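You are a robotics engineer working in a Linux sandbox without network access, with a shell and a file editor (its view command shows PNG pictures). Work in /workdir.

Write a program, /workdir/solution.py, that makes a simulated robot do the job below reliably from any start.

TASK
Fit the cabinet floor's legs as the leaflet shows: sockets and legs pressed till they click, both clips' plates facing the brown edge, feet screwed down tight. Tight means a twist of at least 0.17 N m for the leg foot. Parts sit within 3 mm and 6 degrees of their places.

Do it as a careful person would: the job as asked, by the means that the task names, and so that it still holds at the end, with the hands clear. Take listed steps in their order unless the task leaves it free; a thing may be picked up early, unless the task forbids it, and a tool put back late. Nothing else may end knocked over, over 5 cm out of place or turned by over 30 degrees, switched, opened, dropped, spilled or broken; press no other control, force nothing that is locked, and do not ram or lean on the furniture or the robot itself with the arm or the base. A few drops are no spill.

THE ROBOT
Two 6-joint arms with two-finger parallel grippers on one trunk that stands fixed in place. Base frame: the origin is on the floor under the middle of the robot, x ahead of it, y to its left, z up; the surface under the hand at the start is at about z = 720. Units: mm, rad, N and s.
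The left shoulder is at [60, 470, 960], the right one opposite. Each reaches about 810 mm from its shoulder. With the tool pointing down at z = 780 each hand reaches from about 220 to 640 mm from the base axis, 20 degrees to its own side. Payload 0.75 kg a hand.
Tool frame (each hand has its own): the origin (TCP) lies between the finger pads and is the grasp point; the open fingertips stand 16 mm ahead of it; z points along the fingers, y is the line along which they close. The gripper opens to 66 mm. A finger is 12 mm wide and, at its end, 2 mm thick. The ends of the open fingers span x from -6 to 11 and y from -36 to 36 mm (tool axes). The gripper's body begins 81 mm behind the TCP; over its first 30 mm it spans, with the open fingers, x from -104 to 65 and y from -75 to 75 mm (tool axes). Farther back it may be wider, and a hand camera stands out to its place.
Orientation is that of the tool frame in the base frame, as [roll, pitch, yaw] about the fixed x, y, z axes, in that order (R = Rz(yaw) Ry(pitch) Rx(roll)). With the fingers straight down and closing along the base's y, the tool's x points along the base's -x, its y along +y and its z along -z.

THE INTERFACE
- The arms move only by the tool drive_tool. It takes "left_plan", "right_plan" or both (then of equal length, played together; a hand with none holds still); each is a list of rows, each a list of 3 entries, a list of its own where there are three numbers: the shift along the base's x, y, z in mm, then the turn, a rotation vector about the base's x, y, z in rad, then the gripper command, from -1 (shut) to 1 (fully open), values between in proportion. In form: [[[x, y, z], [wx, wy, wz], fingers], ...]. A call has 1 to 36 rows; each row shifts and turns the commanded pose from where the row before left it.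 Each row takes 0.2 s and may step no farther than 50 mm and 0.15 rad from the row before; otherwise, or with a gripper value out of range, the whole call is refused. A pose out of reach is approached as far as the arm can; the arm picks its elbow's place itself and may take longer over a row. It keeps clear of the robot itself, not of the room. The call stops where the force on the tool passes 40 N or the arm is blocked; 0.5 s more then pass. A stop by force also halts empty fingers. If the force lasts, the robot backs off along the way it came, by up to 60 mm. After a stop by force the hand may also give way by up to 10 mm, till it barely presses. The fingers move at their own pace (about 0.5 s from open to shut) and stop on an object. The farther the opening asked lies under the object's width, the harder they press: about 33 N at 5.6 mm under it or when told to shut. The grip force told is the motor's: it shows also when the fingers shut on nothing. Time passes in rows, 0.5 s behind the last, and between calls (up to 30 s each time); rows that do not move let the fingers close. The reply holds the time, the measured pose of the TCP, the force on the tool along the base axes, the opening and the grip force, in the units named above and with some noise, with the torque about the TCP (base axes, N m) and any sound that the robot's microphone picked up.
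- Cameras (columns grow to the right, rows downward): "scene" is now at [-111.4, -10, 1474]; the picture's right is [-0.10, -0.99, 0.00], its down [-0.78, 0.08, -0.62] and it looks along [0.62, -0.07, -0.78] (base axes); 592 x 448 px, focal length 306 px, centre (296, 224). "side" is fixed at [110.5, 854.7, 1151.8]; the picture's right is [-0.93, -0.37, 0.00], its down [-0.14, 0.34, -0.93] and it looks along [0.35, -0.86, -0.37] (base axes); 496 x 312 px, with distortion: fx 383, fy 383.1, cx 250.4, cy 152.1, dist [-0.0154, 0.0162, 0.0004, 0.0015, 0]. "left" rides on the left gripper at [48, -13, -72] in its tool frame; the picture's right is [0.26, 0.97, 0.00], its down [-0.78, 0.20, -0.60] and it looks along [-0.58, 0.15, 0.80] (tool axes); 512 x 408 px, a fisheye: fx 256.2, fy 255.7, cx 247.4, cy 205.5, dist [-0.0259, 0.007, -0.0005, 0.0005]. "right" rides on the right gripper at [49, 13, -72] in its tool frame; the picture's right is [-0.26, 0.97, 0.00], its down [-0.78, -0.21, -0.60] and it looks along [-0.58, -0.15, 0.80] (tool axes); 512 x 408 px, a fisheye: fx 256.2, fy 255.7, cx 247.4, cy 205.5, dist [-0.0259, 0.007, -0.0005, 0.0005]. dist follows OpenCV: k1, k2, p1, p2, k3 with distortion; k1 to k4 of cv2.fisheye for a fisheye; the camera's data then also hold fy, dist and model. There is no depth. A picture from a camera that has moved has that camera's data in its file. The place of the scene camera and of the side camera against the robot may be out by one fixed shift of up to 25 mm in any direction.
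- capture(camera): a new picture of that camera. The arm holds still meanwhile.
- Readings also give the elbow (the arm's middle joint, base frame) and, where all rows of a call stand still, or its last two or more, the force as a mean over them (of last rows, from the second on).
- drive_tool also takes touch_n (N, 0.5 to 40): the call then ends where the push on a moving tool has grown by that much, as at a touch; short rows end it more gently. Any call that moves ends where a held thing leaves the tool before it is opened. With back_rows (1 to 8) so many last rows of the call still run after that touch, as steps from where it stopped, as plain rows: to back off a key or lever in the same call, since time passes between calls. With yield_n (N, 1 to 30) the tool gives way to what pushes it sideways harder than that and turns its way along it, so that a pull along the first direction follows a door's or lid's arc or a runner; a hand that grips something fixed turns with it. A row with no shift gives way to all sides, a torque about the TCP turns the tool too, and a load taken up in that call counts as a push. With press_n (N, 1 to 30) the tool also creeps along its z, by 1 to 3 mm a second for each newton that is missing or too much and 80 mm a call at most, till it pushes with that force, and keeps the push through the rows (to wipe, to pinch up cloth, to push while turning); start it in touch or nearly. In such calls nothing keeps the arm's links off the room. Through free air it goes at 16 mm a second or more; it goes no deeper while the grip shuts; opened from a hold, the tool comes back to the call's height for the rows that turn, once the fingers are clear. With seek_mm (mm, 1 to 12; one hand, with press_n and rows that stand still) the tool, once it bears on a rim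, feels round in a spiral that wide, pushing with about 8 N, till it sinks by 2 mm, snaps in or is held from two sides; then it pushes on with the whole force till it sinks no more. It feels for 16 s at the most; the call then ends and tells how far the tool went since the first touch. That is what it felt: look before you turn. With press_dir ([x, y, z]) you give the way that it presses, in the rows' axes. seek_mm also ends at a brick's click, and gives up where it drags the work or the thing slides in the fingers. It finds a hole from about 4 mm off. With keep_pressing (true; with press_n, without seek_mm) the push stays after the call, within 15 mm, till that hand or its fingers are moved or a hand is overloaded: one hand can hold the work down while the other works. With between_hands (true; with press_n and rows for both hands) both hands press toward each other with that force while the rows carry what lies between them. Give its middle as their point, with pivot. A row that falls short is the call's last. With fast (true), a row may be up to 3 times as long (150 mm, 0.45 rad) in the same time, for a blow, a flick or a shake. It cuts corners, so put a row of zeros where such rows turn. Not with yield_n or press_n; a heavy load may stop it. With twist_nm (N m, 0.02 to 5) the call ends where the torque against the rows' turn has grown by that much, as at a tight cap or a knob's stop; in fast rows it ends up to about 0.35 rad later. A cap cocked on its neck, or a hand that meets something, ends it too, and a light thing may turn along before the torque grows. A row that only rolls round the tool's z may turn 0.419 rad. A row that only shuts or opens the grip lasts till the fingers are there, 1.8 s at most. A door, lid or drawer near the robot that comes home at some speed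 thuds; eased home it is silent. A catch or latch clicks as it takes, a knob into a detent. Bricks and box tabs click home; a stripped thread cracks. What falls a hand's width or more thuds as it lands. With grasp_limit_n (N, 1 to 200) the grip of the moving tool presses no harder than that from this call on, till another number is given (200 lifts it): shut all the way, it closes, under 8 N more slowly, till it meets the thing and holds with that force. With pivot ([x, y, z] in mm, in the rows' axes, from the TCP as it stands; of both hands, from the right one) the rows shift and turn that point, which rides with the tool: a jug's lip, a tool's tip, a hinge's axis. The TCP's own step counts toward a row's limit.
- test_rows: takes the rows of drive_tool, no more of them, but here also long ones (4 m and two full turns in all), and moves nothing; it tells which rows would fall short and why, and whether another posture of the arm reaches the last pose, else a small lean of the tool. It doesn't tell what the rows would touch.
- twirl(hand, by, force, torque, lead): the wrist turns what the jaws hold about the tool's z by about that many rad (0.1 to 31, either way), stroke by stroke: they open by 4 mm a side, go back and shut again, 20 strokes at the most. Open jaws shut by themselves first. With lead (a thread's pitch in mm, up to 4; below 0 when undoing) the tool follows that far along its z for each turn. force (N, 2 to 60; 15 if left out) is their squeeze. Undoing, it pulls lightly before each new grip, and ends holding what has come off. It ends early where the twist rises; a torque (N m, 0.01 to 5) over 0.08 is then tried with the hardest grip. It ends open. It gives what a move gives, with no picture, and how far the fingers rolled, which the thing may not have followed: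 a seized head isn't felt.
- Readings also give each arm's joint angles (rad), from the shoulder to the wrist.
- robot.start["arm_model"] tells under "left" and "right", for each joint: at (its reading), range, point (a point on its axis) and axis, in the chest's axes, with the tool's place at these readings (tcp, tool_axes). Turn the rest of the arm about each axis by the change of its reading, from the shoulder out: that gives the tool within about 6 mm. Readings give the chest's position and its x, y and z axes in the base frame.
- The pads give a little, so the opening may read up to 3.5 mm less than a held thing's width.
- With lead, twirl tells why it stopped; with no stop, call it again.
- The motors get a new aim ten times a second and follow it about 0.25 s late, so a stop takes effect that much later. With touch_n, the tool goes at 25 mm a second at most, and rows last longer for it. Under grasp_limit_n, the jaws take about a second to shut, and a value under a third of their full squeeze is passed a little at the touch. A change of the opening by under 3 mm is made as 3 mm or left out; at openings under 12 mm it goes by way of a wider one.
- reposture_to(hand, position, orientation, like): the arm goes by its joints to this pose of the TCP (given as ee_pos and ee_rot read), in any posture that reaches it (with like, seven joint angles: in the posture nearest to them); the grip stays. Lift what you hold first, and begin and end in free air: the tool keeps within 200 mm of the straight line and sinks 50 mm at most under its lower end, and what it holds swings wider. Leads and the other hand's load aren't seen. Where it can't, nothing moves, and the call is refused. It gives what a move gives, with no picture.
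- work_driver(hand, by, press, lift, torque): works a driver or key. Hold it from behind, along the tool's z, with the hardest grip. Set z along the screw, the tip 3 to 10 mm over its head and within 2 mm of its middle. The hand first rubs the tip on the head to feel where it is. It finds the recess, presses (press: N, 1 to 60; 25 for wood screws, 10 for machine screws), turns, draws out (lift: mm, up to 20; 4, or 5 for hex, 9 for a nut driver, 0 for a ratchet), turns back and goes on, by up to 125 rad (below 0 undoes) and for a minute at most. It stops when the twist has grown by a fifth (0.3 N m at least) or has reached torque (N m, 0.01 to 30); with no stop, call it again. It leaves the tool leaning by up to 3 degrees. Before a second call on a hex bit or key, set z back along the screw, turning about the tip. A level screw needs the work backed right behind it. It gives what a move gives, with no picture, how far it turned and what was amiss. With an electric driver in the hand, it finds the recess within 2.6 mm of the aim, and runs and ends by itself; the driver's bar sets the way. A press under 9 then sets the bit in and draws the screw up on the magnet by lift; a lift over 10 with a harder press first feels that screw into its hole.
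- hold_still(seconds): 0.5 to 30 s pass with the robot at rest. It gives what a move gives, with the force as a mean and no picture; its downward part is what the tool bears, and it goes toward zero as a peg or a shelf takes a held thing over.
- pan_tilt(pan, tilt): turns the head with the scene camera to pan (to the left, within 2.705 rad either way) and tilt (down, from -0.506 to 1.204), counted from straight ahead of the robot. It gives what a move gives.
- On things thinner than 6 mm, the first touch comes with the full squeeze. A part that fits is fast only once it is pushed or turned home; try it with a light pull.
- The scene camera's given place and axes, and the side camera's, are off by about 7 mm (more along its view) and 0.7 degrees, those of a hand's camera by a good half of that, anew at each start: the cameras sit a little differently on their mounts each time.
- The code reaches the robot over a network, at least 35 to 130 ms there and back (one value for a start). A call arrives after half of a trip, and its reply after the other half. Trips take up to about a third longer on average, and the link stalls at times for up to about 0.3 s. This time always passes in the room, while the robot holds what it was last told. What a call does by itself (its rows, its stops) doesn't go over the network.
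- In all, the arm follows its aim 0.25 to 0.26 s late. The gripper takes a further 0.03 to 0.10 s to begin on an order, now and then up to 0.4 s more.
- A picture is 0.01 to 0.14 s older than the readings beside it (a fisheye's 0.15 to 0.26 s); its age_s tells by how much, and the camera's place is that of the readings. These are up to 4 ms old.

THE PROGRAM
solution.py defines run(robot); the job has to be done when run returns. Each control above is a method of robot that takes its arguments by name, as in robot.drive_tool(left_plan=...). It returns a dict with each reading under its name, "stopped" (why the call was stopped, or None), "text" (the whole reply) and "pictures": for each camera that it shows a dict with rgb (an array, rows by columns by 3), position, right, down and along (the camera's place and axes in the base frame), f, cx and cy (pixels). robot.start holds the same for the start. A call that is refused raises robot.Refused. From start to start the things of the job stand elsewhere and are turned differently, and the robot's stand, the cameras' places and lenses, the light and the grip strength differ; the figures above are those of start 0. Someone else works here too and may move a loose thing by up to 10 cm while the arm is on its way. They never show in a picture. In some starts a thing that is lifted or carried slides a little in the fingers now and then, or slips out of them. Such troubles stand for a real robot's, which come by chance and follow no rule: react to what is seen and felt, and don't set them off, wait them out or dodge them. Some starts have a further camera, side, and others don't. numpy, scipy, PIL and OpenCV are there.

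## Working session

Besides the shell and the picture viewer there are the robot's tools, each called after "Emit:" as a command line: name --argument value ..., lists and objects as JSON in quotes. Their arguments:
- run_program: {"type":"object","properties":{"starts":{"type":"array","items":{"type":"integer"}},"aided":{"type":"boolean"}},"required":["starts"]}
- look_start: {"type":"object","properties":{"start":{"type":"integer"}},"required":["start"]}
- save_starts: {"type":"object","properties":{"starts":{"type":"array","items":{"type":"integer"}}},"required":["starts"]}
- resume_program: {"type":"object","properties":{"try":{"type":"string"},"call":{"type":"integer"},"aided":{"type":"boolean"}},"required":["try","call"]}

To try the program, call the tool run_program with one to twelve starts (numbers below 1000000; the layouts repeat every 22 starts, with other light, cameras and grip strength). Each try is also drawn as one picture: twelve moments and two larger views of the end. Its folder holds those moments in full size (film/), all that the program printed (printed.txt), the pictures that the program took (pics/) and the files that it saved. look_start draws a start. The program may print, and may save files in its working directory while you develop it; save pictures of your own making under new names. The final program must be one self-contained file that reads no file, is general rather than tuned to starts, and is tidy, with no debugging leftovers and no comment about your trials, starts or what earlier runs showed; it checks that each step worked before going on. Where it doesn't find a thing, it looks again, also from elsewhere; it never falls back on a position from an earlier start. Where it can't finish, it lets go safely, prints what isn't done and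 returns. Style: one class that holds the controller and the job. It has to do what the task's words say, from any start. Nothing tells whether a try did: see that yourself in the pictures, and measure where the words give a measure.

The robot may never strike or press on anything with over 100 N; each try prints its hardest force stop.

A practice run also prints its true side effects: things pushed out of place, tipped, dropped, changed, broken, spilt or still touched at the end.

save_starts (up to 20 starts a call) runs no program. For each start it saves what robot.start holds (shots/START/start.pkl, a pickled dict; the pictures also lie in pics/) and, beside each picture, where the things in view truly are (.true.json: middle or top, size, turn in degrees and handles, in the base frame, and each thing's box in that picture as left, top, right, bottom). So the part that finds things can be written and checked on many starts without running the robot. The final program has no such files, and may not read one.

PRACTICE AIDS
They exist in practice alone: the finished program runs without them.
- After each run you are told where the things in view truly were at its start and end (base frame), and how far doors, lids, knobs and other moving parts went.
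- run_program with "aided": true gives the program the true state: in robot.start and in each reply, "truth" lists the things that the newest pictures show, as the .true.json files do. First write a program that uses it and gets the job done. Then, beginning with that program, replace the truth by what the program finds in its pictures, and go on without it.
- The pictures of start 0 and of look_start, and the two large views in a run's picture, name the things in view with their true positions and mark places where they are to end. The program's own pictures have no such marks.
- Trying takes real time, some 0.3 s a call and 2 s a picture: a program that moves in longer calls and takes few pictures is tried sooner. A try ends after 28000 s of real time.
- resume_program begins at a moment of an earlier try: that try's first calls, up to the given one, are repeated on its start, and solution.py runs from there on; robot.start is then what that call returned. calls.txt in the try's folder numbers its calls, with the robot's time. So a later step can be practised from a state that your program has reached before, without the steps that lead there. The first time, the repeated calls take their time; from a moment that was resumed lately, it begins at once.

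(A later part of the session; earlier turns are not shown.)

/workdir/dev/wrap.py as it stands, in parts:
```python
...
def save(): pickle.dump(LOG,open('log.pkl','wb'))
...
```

Emit:
run_program --starts '[113,114,115,116,117,118,119,120,121,122,123,124]' --aided false

```text
start 113: the program ran to its end; ended at 2524 s after 1050 calls; force stops 0; side effects: none; picture: runs/032_start113/film.png
truly, at the start (base frame, mm): toe-kick clip middle [503.0, 530.0, 727.0], turned -47.0 degrees; toe-kick clip middle [456.0, -260.0, 739.0], turned 1.0 degrees; leg socket middle [480.0, 296.0, 749.0], turned 28.0 degrees; cabinet leg middle [326.0, 111.0, 736.0], turned 105.0 degrees; leg foot middle [588.0, 541.0, 735.0], turned 78.0 degrees; leg socket middle [373.0, -273.0, 749.0], turned 1.0 degrees; cabinet leg middle [387.0, -428.0, 742.0], turned -90.0 degrees; leg foot middle [332.0, -199.0, 737.0], turned 159.0 degrees; leg socket middle [704.0, 398.0, 737.0], turned 50.0 degrees; cabinet leg middle [380.0, 380.0, 748.0], turned -94.0 degrees; leg foot middle [381.0, 509.0, 735.0], turned -87.0 degrees; leg socket middle [595.0, -215.0, 751.0], turned -90.0 degrees; cabinet leg middle [650.0, -396.0, 748.0], turned -1.0 degrees; leg foot middle [657.0, -285.0, 747.0], turned -4.0 degrees; cabinet floor middle [510.0, 40.0, 741.0], turned -90.0 degrees; cabinet legs kit board middle [510.0, 40.0, 734.0], turned -90.0 degrees
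truly, at the end (base frame, mm): toe-kick clip middle [434.0, 180.0, 781.0], turned -93.0 degrees; toe-kick clip middle [430.0, -100.0, 781.0], turned -92.0 degrees; leg socket middle [578.0, 178.0, 757.0], turned 89.0 degrees; cabinet leg middle [578.0, 178.0, 793.0], turned -164.0 degrees; leg foot middle [578.0, 178.0, 831.0], turned -67.0 degrees; leg socket middle [437.0, -100.0, 756.0], turned 89.0 degrees; cabinet leg middle [573.0, -102.0, 793.0], turned -174.0 degrees; leg foot middle [437.0, -100.0, 831.0], turned -110.0 degrees; leg socket middle [442.0, 180.0, 756.0], turned 89.0 degrees; cabinet leg middle [437.0, -100.0, 793.0], turned -75.0 degrees; leg foot middle [442.0, 180.0, 831.0], turned -56.0 degrees; leg socket middle [573.0, -102.0, 756.0], turned -91.0 degrees; cabinet leg middle [442.0, 180.0, 793.0], turned -120.0 degrees; leg foot middle [573.0, -102.0, 831.0], turned -165.0 degrees
All parts are fitted.

start 114: the program ran to its end; ended at 2430 s after 1015 calls; force stops 2, the hardest at 42 N; side effects: none; picture: runs/032_start114/film.png
truly, at the start (base frame, mm): toe-kick clip middle [636.0, 295.0, 736.0], turned 70.0 degrees; toe-kick clip middle [498.0, -261.0, 739.0], turned 44.0 degrees; leg socket middle [424.0, 337.0, 749.0], turned 172.0 degrees; cabinet leg middle [613.0, 427.0, 748.0], turned -1.0 degrees; leg foot middle [547.0, 496.0, 735.0], turned 133.0 degrees; leg socket middle [422.0, -385.0, 749.0], turned -179.0 degrees; cabinet leg middle [307.0, -392.0, 748.0], turned -173.0 degrees; leg foot middle [612.0, -425.0, 735.0], turned 146.0 degrees; leg socket middle [545.0, 295.0, 751.0], turned -90.0 degrees; cabinet leg middle [576.0, 364.0, 748.0], turned 117.0 degrees; leg foot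 middle [302.0, 479.0, 747.0], turned -62.0 degrees; leg socket middle [643.0, -230.0, 741.0], turned -36.0 degrees; cabinet leg middle [389.0, -277.0, 748.0], turned 78.0 degrees; leg foot middle [526.0, -398.0, 747.0], turned 39.0 degrees; cabinet floor middle [460.0, 40.0, 741.0], turned -90.0 degrees; cabinet legs kit board middle [460.0, 40.0, 734.0], turned -90.0 degrees
truly, at the end (base frame, mm): toe-kick clip middle [378.0, 181.0, 782.0], turned -89.0 degrees; toe-kick clip middle [384.0, -101.0, 781.0], turned -89.0 degrees; leg socket middle [384.0, 181.0, 757.0], turned 91.0 degrees; cabinet leg middle [384.0, 181.0, 793.0], turned -147.0 degrees; leg foot middle [520.0, 184.0, 831.0], turned -90.0 degrees; leg socket middle [527.0, -97.0, 756.0], turned 91.0 degrees; cabinet leg middle [527.0, -97.0, 793.0], turned -180.0 degrees; leg foot middle [391.0, -100.0, 831.0], turned 62.0 degrees; leg socket middle [520.0, 183.0, 757.0], turned -89.0 degrees; cabinet leg middle [520.0, 183.0, 793.0], turned -148.0 degrees; leg foot middle [384.0, 181.0, 831.0], turned -76.0 degrees; leg socket middle [391.0, -100.0, 756.0], turned -89.0 degrees; cabinet leg middle [391.0, -100.0, 793.0], turned -73.0 degrees; leg foot middle [527.0, -97.0, 831.0], turned 26.0 degrees
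All parts are fitted.

start 115: the program ran to its end; ended at 2588 s after 1066 calls; force stops 0; side effects: none; picture: runs/032_start115/film.png
truly, at the start (base frame, mm): toe-kick clip middle [540.0, 416.0, 739.0], turned -179.0 degrees; toe-kick clip middle [701.0, -186.0, 727.0], turned -109.0 degrees; leg socket middle [329.0, 438.0, 737.0], turned 77.0 degrees; cabinet leg middle [365.0, 128.0, 748.0], turned -91.0 degrees; leg foot middle [473.0, 331.0, 747.0], turned 18.0 degrees; leg socket middle [359.0, -181.0, 749.0], turned 87.0 degrees; cabinet leg middle [365.0, -321.0, 748.0], turned -177.0 degrees; leg foot middle [425.0, -397.0, 735.0], turned -18.0 degrees; leg socket middle [666.0, 399.0, 743.0], turned 4.0 degrees; cabinet leg middle [596.0, 581.0, 736.0], turned 110.0 degrees; leg foot middle [680.0, 492.0, 735.0], turned 46.0 degrees; leg socket middle [471.0, -165.0, 749.0], turned 124.0 degrees; cabinet leg middle [365.0, -246.0, 748.0], turned -175.0 degrees; leg foot middle [688.0, -298.0, 737.0], turned 91.0 degrees; cabinet floor middle [510.0, 90.0, 741.0], turned -90.0 degrees; cabinet legs kit board middle [510.0, 90.0, 734.0], turned -90.0 degrees
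truly, at the end (base frame, mm): toe-kick clip middle [425.0, -52.0, 781.0], turned -89.0 degrees; toe-kick clip middle [427.0, 228.0, 782.0], turned -92.0 degrees; leg socket middle [570.0, 227.0, 756.0], turned -90.0 degrees; cabinet leg middle [433.0, 228.0, 793.0], turned -173.0 degrees; leg foot middle [570.0, 227.0, 831.0], turned 170.0 degrees; leg socket middle [431.0, -53.0, 756.0], turned 90.0 degrees; cabinet leg middle [567.0, -53.0, 793.0], turned -155.0 degrees; leg foot middle [567.0, -53.0, 831.0], turned 147.0 degrees; leg socket middle [434.0, 228.0, 757.0], turned -90.0 degrees; cabinet leg middle [570.0, 227.0, 793.0], turned -164.0 degrees; leg foot middle [433.0, 228.0, 831.0], turned -120.0 degrees; leg socket middle [567.0, -53.0, 756.0], turned 90.0 degrees; cabinet leg middle [431.0, -53.0, 793.0], turned -166.0 degrees; leg foot middle [431.0, -53.0, 831.0], turned 14.0 degrees
Setback: the fingers are not round the foot.
All parts are fitted.

start 116: the program ran to its end; ended at 2657 s after 1087 calls; force stops 2, the hardest at 42 N; side effects: none; picture: runs/032_start116/film.png
truly, at the start (base frame, mm): toe-kick clip middle [468.0, 286.0, 739.0], turned 176.0 degrees; toe-kick clip middle [344.0, -63.0, 735.0], turned -149.0 degrees; leg socket middle [324.0, 363.0, 737.0], turned 99.0 degrees; cabinet leg middle [480.0, 442.0, 748.0], turned -143.0 degrees; leg foot middle [372.0, 468.0, 747.0], turned -159.0 degrees; leg socket middle [431.0, -315.0, 749.0], turned -59.0 degrees; cabinet leg middle [329.0, -366.0, 742.0], turned 180.0 degrees; leg foot middle [508.0, -222.0, 747.0], turned 130.0 degrees; leg socket middle [583.0, 381.0, 749.0], turned 101.0 degrees; cabinet leg middle [662.0, 503.0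, 743.0], turned 90.0 degrees; leg foot middle [513.0, 525.0, 735.0], turned 90.0 degrees; leg socket middle [394.0, -443.0, 737.0], turned -163.0 degrees; cabinet leg middle [457.0, -464.0, 736.0], turned 80.0 degrees; leg foot middle [616.0, -440.0, 735.0], turned -77.0 degrees; cabinet floor middle [510.0, 40.0, 741.0], turned -90.0 degrees; cabinet legs kit board middle [510.0, 40.0, 734.0], turned -90.0 degrees
truly, at the end (base frame, mm): toe-kick clip middle [424.0, -103.0, 781.0], turned -88.0 degrees; toe-kick clip middle [435.0, 178.0, 782.0], turned -91.0 degrees; leg socket middle [441.0, 178.0, 757.0], turned -92.0 degrees; cabinet leg middle [432.0, -103.0, 793.0], turned 152.0 degrees; leg foot middle [577.0, 173.0, 831.0], turned -56.0 degrees; leg socket middle [568.0, -108.0, 756.0], turned -92.0 degrees; cabinet leg middle [441.0, 178.0, 793.0], turned -169.0 degrees; leg foot middle [568.0, -108.0, 831.0], turned 58.0 degrees; leg socket middle [577.0, 173.0, 757.0], turned 88.0 degrees; cabinet leg middle [577.0, 173.0, 793.0], turned 88.0 degrees; leg foot middle [442.0, 178.0, 831.0], turned -48.0 degrees; leg socket middle [432.0, -103.0, 756.0], turned 88.0 degrees; cabinet leg middle [568.0, -108.0, 793.0], turned 63.0 degrees; leg foot middle [432.0, -103.0, 831.0], turned 70.0 degrees
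All parts are fitted.

start 117: the program ran to its end; ended at 2312 s after 945 calls; force stops 0; side effects: none; picture: runs/032_start117/film.png
truly, at the start (base frame, mm): toe-kick clip middle [557.0, 500.0, 727.0], turned -91.0 degrees; toe-kick clip middle [597.0, -436.0, 727.0], turned 33.0 degrees; leg socket middle [422.0, 405.0, 749.0], turned 143.0 degrees; cabinet leg middle [605.0, 414.0, 748.0], turned -9.0 degrees; leg foot middle [354.0, 529.0, 735.0], turned 114.0 degrees; leg socket middle [297.0, -417.0, 738.0], turned -159.0 degrees; cabinet leg middle [306.0, -220.0, 748.0], turned 161.0 degrees; leg foot middle [464.0, -433.0, 735.0], turned -150.0 degrees; leg socket middle [527.0, 348.0, 749.0], turned -119.0 degrees; cabinet leg middle [309.0, 220.0, 748.0], turned -115.0 degrees; leg foot middle [335.0, 394.0, 747.0], turned -70.0 degrees; leg socket middle [523.0, -255.0, 749.0], turned -45.0 degrees; cabinet leg middle [615.0, -328.0, 748.0], turned 55.0 degrees; leg foot middle [639.0, -222.0, 737.0], turned -73.0 degrees; cabinet floor middle [460.0, 40.0, 741.0], turned -90.0 degrees; cabinet legs kit board middle [460.0, 40.0, 734.0], turned -90.0 degrees
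truly, at the end (base frame, mm): toe-kick clip middle [386.0, 179.0, 782.0], turned -88.0 degrees; toe-kick clip middle [388.0, -101.0, 781.0], turned -89.0 degrees; leg socket middle [529.0, 180.0, 756.0], turned 90.0 degrees; cabinet leg middle [393.0, 179.0, 793.0], turned 163.0 degrees; leg foot middle [393.0, 179.0, 831.0], turned -5.0 degrees; leg socket middle [531.0, -100.0, 756.0], turned -90.0 degrees; cabinet leg middle [531.0, -100.0, 793.0], turned -109.0 degrees; leg foot middle [531.0, -100.0, 831.0], turned 120.0 degrees; leg socket middle [393.0, 179.0, 757.0], turned 90.0 degrees; cabinet leg middle [529.0, 180.0, 793.0], turned -149.0 degrees; leg foot middle [529.0, 180.0, 831.0], turned -97.0 degrees; leg socket middle [395.0, -102.0, 756.0], turned 90.0 degrees; cabinet leg middle [395.0, -102.0, 793.0], turned -61.0 degrees; leg foot middle [395.0, -102.0, 831.0], turned -159.0 degrees
Setback: the leg slipped out of the fingers.
All parts are fitted.

start 118: the program ran to its end; ended at 2489 s after 988 calls; force stops 0; side effects: none; picture: runs/032_start118/film.png
truly, at the start (base frame, mm): toe-kick clip middle [442.0, 213.0, 739.0], turned -163.0 degrees; toe-kick clip middle [459.0, -407.0, 739.0], turned 113.0 degrees; leg socket middle [327.0, 376.0, 749.0], turned 173.0 degrees; cabinet leg middle [637.0, 325.0, 736.0], turned -91.0 degrees; leg foot middle [406.0, 330.0, 748.0], turned -177.0 degrees; leg socket middle [323.0, -521.0, 738.0], turned -76.0 degrees; cabinet leg middle [305.0, -307.0, 748.0], turned -165.0 degrees; leg foot middle [586.0, -553.0, 735.0], turned 88.0 degrees; leg socket middle [363.0, 245.0, 749.0], turned 143.0 degrees; cabinet leg middle [582.0, 430.0, 736.0], turned -156.0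 degrees; leg foot middle [545.0, 281.0, 747.0], turned -75.0 degrees; leg socket middle [533.0, -322.0, 751.0], turned -170.0 degrees; cabinet leg middle [566.0, -490.0, 748.0], turned -145.0 degrees; leg foot middle [695.0, -328.0, 735.0], turned -109.0 degrees; cabinet floor middle [460.0, -60.0, 741.0], turned -90.0 degrees; cabinet legs kit board middle [460.0, -60.0, 734.0], turned -90.0 degrees
truly, at the end (base frame, mm): toe-kick clip middle [388.0, 80.0, 782.0], turned -89.0 degrees; toe-kick clip middle [385.0, -200.0, 781.0], turned -92.0 degrees; leg socket middle [531.0, 79.0, 756.0], turned 89.0 degrees; cabinet leg middle [395.0, 81.0, 793.0], turned 89.0 degrees; leg foot middle [531.0, 79.0, 831.0], turned -146.0 degrees; leg socket middle [391.0, -201.0, 756.0], turned -91.0 degrees; cabinet leg middle [391.0, -201.0, 793.0], turned 171.0 degrees; leg foot middle [527.0, -202.0, 831.0], turned 13.0 degrees; leg socket middle [395.0, 80.0, 757.0], turned 89.0 degrees; cabinet leg middle [527.0, -202.0, 793.0], turned 177.0 degrees; leg foot middle [391.0, -201.0, 831.0], turned -45.0 degrees; leg socket middle [527.0, -202.0, 756.0], turned 89.0 degrees; cabinet leg middle [531.0, 79.0, 793.0], turned 171.0 degrees; leg foot middle [395.0, 81.0, 831.0], turned -131.0 degrees
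All parts are fitted.

start 119: the program ran to its end; ended at 2525 s after 1007 calls; force stops 0; side effects: none; picture: runs/032_start119/film.png
truly, at the start (base frame, mm): toe-kick clip middle [356.0, 298.0, 739.0], turned -27.0 degrees; toe-kick clip middle [540.0, -318.0, 739.0], turned 100.0 degrees; leg socket middle [356.0, 409.0, 737.0], turned 3.0 degrees; cabinet leg middle [426.0, 422.0, 736.0], turned -52.0 degrees; leg foot middle [485.0, 277.0, 747.0], turned 82.0 degrees; leg socket middle [347.0, -340.0, 742.0], turned 134.0 degrees; cabinet leg middle [481.0, -355.0, 748.0], turned 15.0 degrees; leg foot middle [643.0, -454.0, 747.0], turned 128.0 degrees; leg socket middle [582.0, 293.0, 749.0], turned 89.0 degrees; cabinet leg middle [514.0, 199.0, 748.0], turned -39.0 degrees; leg foot middle [600.0, 395.0, 735.0], turned -150.0 degrees; leg socket middle [530.0, -534.0, 737.0], turned 14.0 degrees; cabinet leg middle [662.0, -319.0, 748.0], turned 12.0 degrees; leg foot middle [377.0, -538.0, 735.0], turned -156.0 degrees; cabinet floor middle [510.0, -60.0, 741.0], turned -90.0 degrees; cabinet legs kit board middle [510.0, -60.0, 734.0], turned -90.0 degrees
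truly, at the end (base frame, mm): toe-kick clip middle [431.0, 82.0, 782.0], turned -88.0 degrees; toe-kick clip middle [437.0, -199.0, 781.0], turned -89.0 degrees; leg socket middle [438.0, 81.0, 757.0], turned -89.0 degrees; cabinet leg middle [574.0, 85.0, 793.0], turned -179.0 degrees; leg foot middle [438.0, 81.0, 831.0], turned 103.0 degrees; leg socket middle [444.0, -199.0, 756.0], turned -89.0 degrees; cabinet leg middle [444.0, -199.0, 793.0], turned 135.0 degrees; leg foot middle [580.0, -196.0, 831.0], turned -65.0 degrees; leg socket middle [574.0, 85.0, 757.0], turned 91.0 degrees; cabinet leg middle [438.0, 81.0, 793.0], turned 76.0 degrees; leg foot middle [574.0, 85.0, 831.0], turned -56.0 degrees; leg socket middle [580.0, -196.0, 756.0], turned 91.0 degrees; cabinet leg middle [580.0, -196.0, 793.0], turned -103.0 degrees; leg foot middle [444.0, -199.0, 831.0], turned 117.0 degrees
All parts are fitted.

start 120: the program ran to its end; ended at 2464 s after 1013 calls; force stops 0; side effects: none; picture: runs/032_start120/film.png
truly, at the start (base frame, mm): toe-kick clip middle [514.0, 284.0, 739.0], turned -119.0 degrees; toe-kick clip middle [448.0, -282.0, 739.0], turned 170.0 degrees; leg socket middle [340.0, 202.0, 743.0], turned -15.0 degrees; cabinet leg middle [391.0, 600.0, 736.0], turned 71.0 degrees; leg foot middle [429.0, 519.0, 735.0], turned 123.0 degrees; leg socket middle [562.0, -406.0, 742.0], turned -35.0 degrees; cabinet leg middle [642.0, -184.0, 748.0], turned 169.0 degrees; leg foot middle [455.0, -358.0, 748.0], turned -69.0 degrees; leg socket middle [429.0, 394.0, 749.0], turned -135.0 degrees; cabinet leg middle [702.0, 377.0, 736.0], turned 11.0 degrees; leg foot middle [634.0, 502.0, 737.0],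 turned 158.0 degrees; leg socket middle [331.0, -247.0, 737.0], turned 77.0 degrees; cabinet leg middle [665.0, -282.0, 748.0], turned -12.0 degrees; leg foot middle [361.0, -432.0, 735.0], turned -67.0 degrees; cabinet floor middle [510.0, 40.0, 741.0], turned -90.0 degrees; cabinet legs kit board middle [510.0, 40.0, 734.0], turned -90.0 degrees
truly, at the end (base frame, mm): toe-kick clip middle [436.0, 179.0, 782.0], turned -89.0 degrees; toe-kick clip middle [436.0, -101.0, 781.0], turned -92.0 degrees; leg socket middle [579.0, 180.0, 756.0], turned 90.0 degrees; cabinet leg middle [442.0, -101.0, 793.0], turned -147.0 degrees; leg foot middle [579.0, 180.0, 831.0], turned -68.0 degrees; leg socket middle [442.0, -101.0, 756.0], turned 90.0 degrees; cabinet leg middle [578.0, -101.0, 793.0], turned -176.0 degrees; leg foot middle [442.0, -101.0, 831.0], turned 37.0 degrees; leg socket middle [443.0, 180.0, 757.0], turned 90.0 degrees; cabinet leg middle [443.0, 180.0, 793.0], turned 78.0 degrees; leg foot middle [443.0, 180.0, 831.0], turned -177.0 degrees; leg socket middle [578.0, -101.0, 756.0], turned -90.0 degrees; cabinet leg middle [579.0, 180.0, 793.0], turned 83.0 degrees; leg foot middle [578.0, -101.0, 831.0], turned -98.0 degrees
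All parts are fitted.

start 121: the program ran to its end; ended at 2251 s after 927 calls; force stops 0; side effects: none; picture: runs/032_start121/film.png
truly, at the start (base frame, mm): toe-kick clip middle [477.0, 173.0, 739.0], turned 12.0 degrees; toe-kick clip middle [375.0, -538.0, 727.0], turned -6.0 degrees; leg socket middle [301.0, -64.0, 749.0], turned -89.0 degrees; cabinet leg middle [462.0, 284.0, 748.0], turned -13.0 degrees; leg foot middle [280.0, 286.0, 737.0], turned -94.0 degrees; leg socket middle [433.0, -304.0, 749.0], turned -152.0 degrees; cabinet leg middle [310.0, -531.0, 736.0], turned 10.0 degrees; leg foot middle [657.0, -469.0, 737.0], turned -1.0 degrees; leg socket middle [545.0, 195.0, 751.0], turned -90.0 degrees; cabinet leg middle [303.0, 441.0, 736.0], turned 116.0 degrees; leg foot middle [619.0, 312.0, 747.0], turned -89.0 degrees; leg socket middle [521.0, -410.0, 749.0], turned 15.0 degrees; cabinet leg middle [325.0, -402.0, 748.0], turned -56.0 degrees; leg foot middle [640.0, -394.0, 735.0], turned -131.0 degrees; cabinet floor middle [460.0, -60.0, 741.0], turned -90.0 degrees; cabinet legs kit board middle [460.0, -60.0, 734.0], turned -90.0 degrees
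truly, at the end (base frame, mm): toe-kick clip middle [378.0, 82.0, 781.0], turned -88.0 degrees; toe-kick clip middle [386.0, -199.0, 781.0], turned -89.0 degrees; leg socket middle [392.0, -199.0, 756.0], turned -89.0 degrees; cabinet leg middle [521.0, 85.0, 793.0], turned -179.0 degrees; leg foot middle [385.0, 82.0, 831.0], turned -145.0 degrees; leg socket middle [385.0, 82.0, 756.0], turned 91.0 degrees; cabinet leg middle [392.0, -199.0, 793.0], turned 136.0 degrees; leg foot middle [392.0, -199.0, 831.0], turned 121.0 degrees; leg socket middle [521.0, 85.0, 756.0], turned -89.0 degrees; cabinet leg middle [385.0, 82.0, 793.0], turned -89.0 degrees; leg foot middle [521.0, 85.0, 831.0], turned 94.0 degrees; leg socket middle [528.0, -195.0, 756.0], turned -89.0 degrees; cabinet leg middle [528.0, -195.0, 793.0], turned 136.0 degrees; leg foot middle [528.0, -195.0, 831.0], turned -8.0 degrees
Setback: the socket slipped out of the fingers.
All parts are fitted.

start 122: the program ran to its end; ended at 2475 s after 997 calls; force stops 0; side effects: none; picture: runs/032_start122/film.png
truly, at the start (base frame, mm): toe-kick clip middle [378.0, 249.0, 739.0], turned -108.0 degrees; toe-kick clip middle [385.0, -299.0, 739.0], turned 11.0 degrees; leg socket middle [694.0, 241.0, 738.0], turned 37.0 degrees; cabinet leg middle [518.0, 227.0, 748.0], turned -132.0 degrees; leg foot middle [336.0, 144.0, 735.0], turned -24.0 degrees; leg socket middle [533.0, -496.0, 737.0], turned -87.0 degrees; cabinet leg middle [638.0, -475.0, 742.0], turned -90.0 degrees; leg foot middle [378.0, -428.0, 747.0], turned -7.0 degrees; leg socket middle [387.0, 333.0, 749.0], turned 152.0 degrees; cabinet leg middle [630.0, 373.0, 748.0], turned -136.0 degrees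; leg foot middle [500.0, 462.0, 735.0], turned 46.0 degrees; leg socket middle [603.0, -318.0, 749.0], turned 71.0 degrees; cabinet leg middle [419.0, -504.0, 736.0], turned 145.0 degrees; leg foot middle [652.0, -393.0, 747.0], turned -98.0 degrees; cabinet floor middle [510.0, -10.0, 741.0], turned -90.0 degrees; cabinet legs kit board middle [510.0, -10.0, 734.0], turned -90.0 degrees
truly, at the end (base frame, mm): toe-kick clip middle [434.0, 132.0, 781.0], turned -89.0 degrees; toe-kick clip middle [437.0, -149.0, 781.0], turned -90.0 degrees; leg socket middle [442.0, 132.0, 756.0], turned 90.0 degrees; cabinet leg middle [443.0, -149.0, 793.0], turned -101.0 degrees; leg foot middle [578.0, 132.0, 831.0], turned 50.0 degrees; leg socket middle [443.0, -149.0, 756.0], turned -90.0 degrees; cabinet leg middle [579.0, -148.0, 793.0], turned -84.0 degrees; leg foot middle [579.0, -148.0, 831.0], turned -37.0 degrees; leg socket middle [578.0, 132.0, 756.0], turned -90.0 degrees; cabinet leg middle [442.0, 132.0, 793.0], turned -158.0 degrees; leg foot middle [442.0, 132.0, 831.0], turned -105.0 degrees; leg socket middle [579.0, -148.0, 756.0], turned 90.0 degrees; cabinet leg middle [578.0, 132.0, 793.0], turned 139.0 degrees; leg foot middle [443.0, -149.0, 831.0], turned 172.0 degrees
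Setback: the leg slipped out of the fingers.
Setback: the leg slipped out of the fingers.
Setback: the clip slipped out of the fingers.
Setback: the clip slipped out of the fingers.
All parts are fitted.

start 123: the program ran to its end; ended at 2266 s after 920 calls; force stops 0; side effects: none; picture: runs/032_start123/film.png
truly, at the start (base frame, mm): toe-kick clip middle [282.0, 250.0, 734.0], turned 76.0 degrees; toe-kick clip middle [640.0, -183.0, 734.0], turned 19.0 degrees; leg socket middle [640.0, 367.0, 738.0], turned 61.0 degrees; cabinet leg middle [595.0, 439.0, 748.0], turned 76.0 degrees; leg foot middle [280.0, 382.0, 737.0], turned -109.0 degrees; leg socket middle [298.0, -324.0, 743.0], turned 24.0 degrees; cabinet leg middle [600.0, -389.0, 736.0], turned -152.0 degrees; leg foot middle [428.0, -271.0, 747.0], turned 57.0 degrees; leg socket middle [448.0, 431.0, 749.0], turned -100.0 degrees; cabinet leg middle [398.0, 574.0, 736.0], turned 46.0 degrees; leg foot middle [610.0, 568.0, 735.0], turned -93.0 degrees; leg socket middle [297.0, -226.0, 743.0], turned -16.0 degrees; cabinet leg middle [442.0, -170.0, 748.0], turned -91.0 degrees; leg foot middle [570.0, -207.0, 747.0], turned 70.0 degrees; cabinet floor middle [460.0, 90.0, 741.0], turned -90.0 degrees; cabinet legs kit board middle [460.0, 90.0, 734.0], turned -90.0 degrees
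truly, at the end (base frame, mm): toe-kick clip middle [383.0, -51.0, 781.0], turned -90.0 degrees; toe-kick clip middle [384.0, 230.0, 782.0], turned -91.0 degrees; leg socket middle [391.0, 229.0, 757.0], turned 90.0 degrees; cabinet leg middle [391.0, 229.0, 793.0], turned -134.0 degrees; leg foot middle [391.0, 229.0, 831.0], turned -38.0 degrees; leg socket middle [392.0, -51.0, 756.0], turned -90.0 degrees; cabinet leg middle [392.0, -51.0, 793.0], turned 163.0 degrees; leg foot middle [392.0, -51.0, 831.0], turned -33.0 degrees; leg socket middle [527.0, 229.0, 756.0], turned 90.0 degrees; cabinet leg middle [527.0, 229.0, 793.0], turned -161.0 degrees; leg foot middle [527.0, 229.0, 831.0], turned 27.0 degrees; leg socket middle [528.0, -50.0, 756.0], turned -90.0 degrees; cabinet leg middle [528.0, -50.0, 793.0], turned 179.0 degrees; leg foot middle [528.0, -50.0, 831.0], turned -95.0 degrees
All parts are fitted.

start 124: the program ran to its end; ended at 2277 s after 914 calls; force stops 0; side effects: none; picture: runs/032_start124/film.png
truly, at the start (base frame, mm): toe-kick clip middle [299.0, 359.0, 740.0], turned -46.0 degrees; toe-kick clip middle [453.0, -209.0, 739.0], turned -136.0 degrees; leg socket middle [375.0, 295.0, 751.0], turned -90.0 degrees; cabinet leg middle [520.0, 539.0, 736.0], turned 47.0 degrees; leg foot middle [691.0, 344.0, 735.0], turned -93.0 degrees; leg socket middle [304.0, -247.0, 743.0], turned 14.0 degrees; cabinet leg middle [537.0, -296.0, 748.0], turned 99.0 degrees; leg foot middle [408.0, -366.0, 748.0], turned 0.0 degrees; leg socket middle [308.0, 508.0, 737.0], turned 16.0 degrees; cabinet leg middle [402.0, 408.0, 748.0], turned -178.0 degrees; leg foot middle [407.0, 513.0, 735.0], turned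 -175.0 degrees; leg socket middle [440.0, -287.0, 749.0], turned -82.0 degrees; cabinet leg middle [533.0, -439.0, 736.0], turned -22.0 degrees; leg foot middle [333.0, -432.0, 735.0], turned -63.0 degrees; cabinet floor middle [460.0, 40.0, 741.0], turned -90.0 degrees; cabinet legs kit board middle [460.0, 40.0, 734.0], turned -90.0 degrees
truly, at the end (base frame, mm): toe-kick clip middle [380.0, 182.0, 782.0], turned -88.0 degrees; toe-kick clip middle [387.0, -99.0, 781.0], turned -90.0 degrees; leg socket middle [523.0, 184.0, 756.0], turned -89.0 degrees; cabinet leg middle [523.0, 184.0, 793.0], turned 98.0 degrees; leg foot middle [387.0, 183.0, 831.0], turned 59.0 degrees; leg socket middle [529.0, -96.0, 756.0], turned -89.0 degrees; cabinet leg middle [529.0, -96.0, 793.0], turned -103.0 degrees; leg foot middle [393.0, -99.0, 831.0], turned -103.0 degrees; leg socket middle [387.0, 182.0, 757.0], turned 91.0 degrees; cabinet leg middle [387.0, 182.0, 793.0], turned 73.0 degrees; leg foot middle [523.0, 184.0, 831.0], turned 157.0 degrees; leg socket middle [393.0, -99.0, 756.0], turned -89.0 degrees; cabinet leg middle [393.0, -99.0, 793.0], turned -74.0 degrees; leg foot middle [529.0, -96.0, 831.0], turned 46.0 degrees
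Setback: the clip slipped out of the fingers.
All parts are fitted.
```

```bash
cd /workdir
cmp solution.py runs/032_start124/solution.py && echo "same as tried"; grep -c '^class ' solution.py; grep -n -i -E 'open\(|pickle|truth|debug|trial|todo' solution.py; grep -n '#' solution.py | grep -v -e '------'; grep -n 'print(' solution.py; cat runs/032_start*/printed.txt | sort | uniq -c
python3 -c "
from PIL import Image,ImageDraw
import glob
ims=[]
for s in range(113,125):
    im=Image.open(sorted(glob.glob(f'runs/032_start{s}/film/*.png'))[-1]).convert('RGB'); W,H=im.size
    im=im.crop((int(W*.22),int(H*.1),int(W*.8),int(H*.68))).resize((460,350),Image.LANCZOS); ImageDraw.Draw(im).text((4,4),str(s),fill=(255,255,0)); ims.append(im)
S=Image.new('RGB',(460*4,350*3))
for k,im in enumerate(ims): S.paste(im,((k%4)*460,(k//4)*350))
S.save('tmp/ends032.png')"
```

```text
same as tried
1
103:LEAST_BEND = 34.5 * DEG  # of the elbow: the arm follows its aim poorly when it is nearly straight
1658:                self.note_open_end(arm.held, -0.8)  # only the closed end clicks
1847:            print(f'Setback: {setback}.')
1907:            print('Not done: the hands are not clear.')
1909:        print('Not done: ' + ', '.join(left) if left else 'All parts are fitted.')
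     12 All parts are fitted.
      3 Setback: the clip slipped out of the fingers.
      1 Setback: the fingers are not round the foot.
      3 Setback: the leg slipped out of the fingers.
      1 Setback: the socket slipped out of the fingers.
```

View /workdir/tmp/ends032.png

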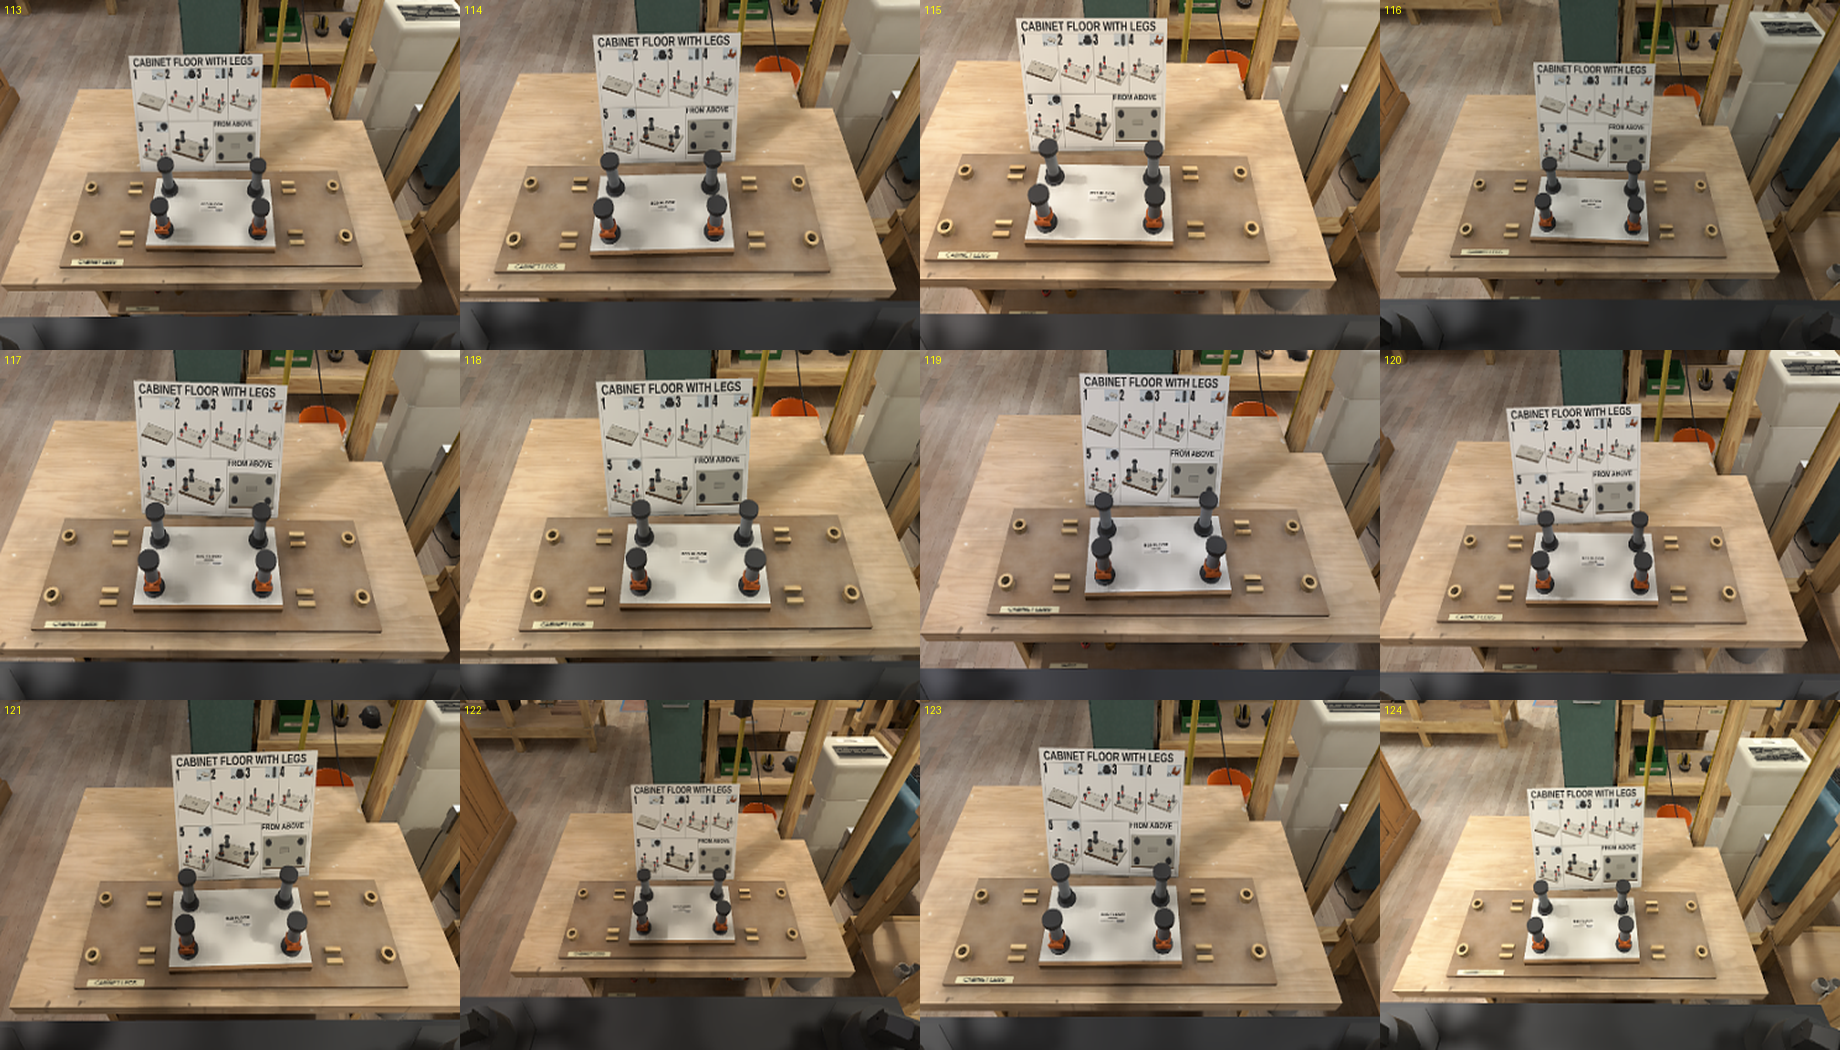

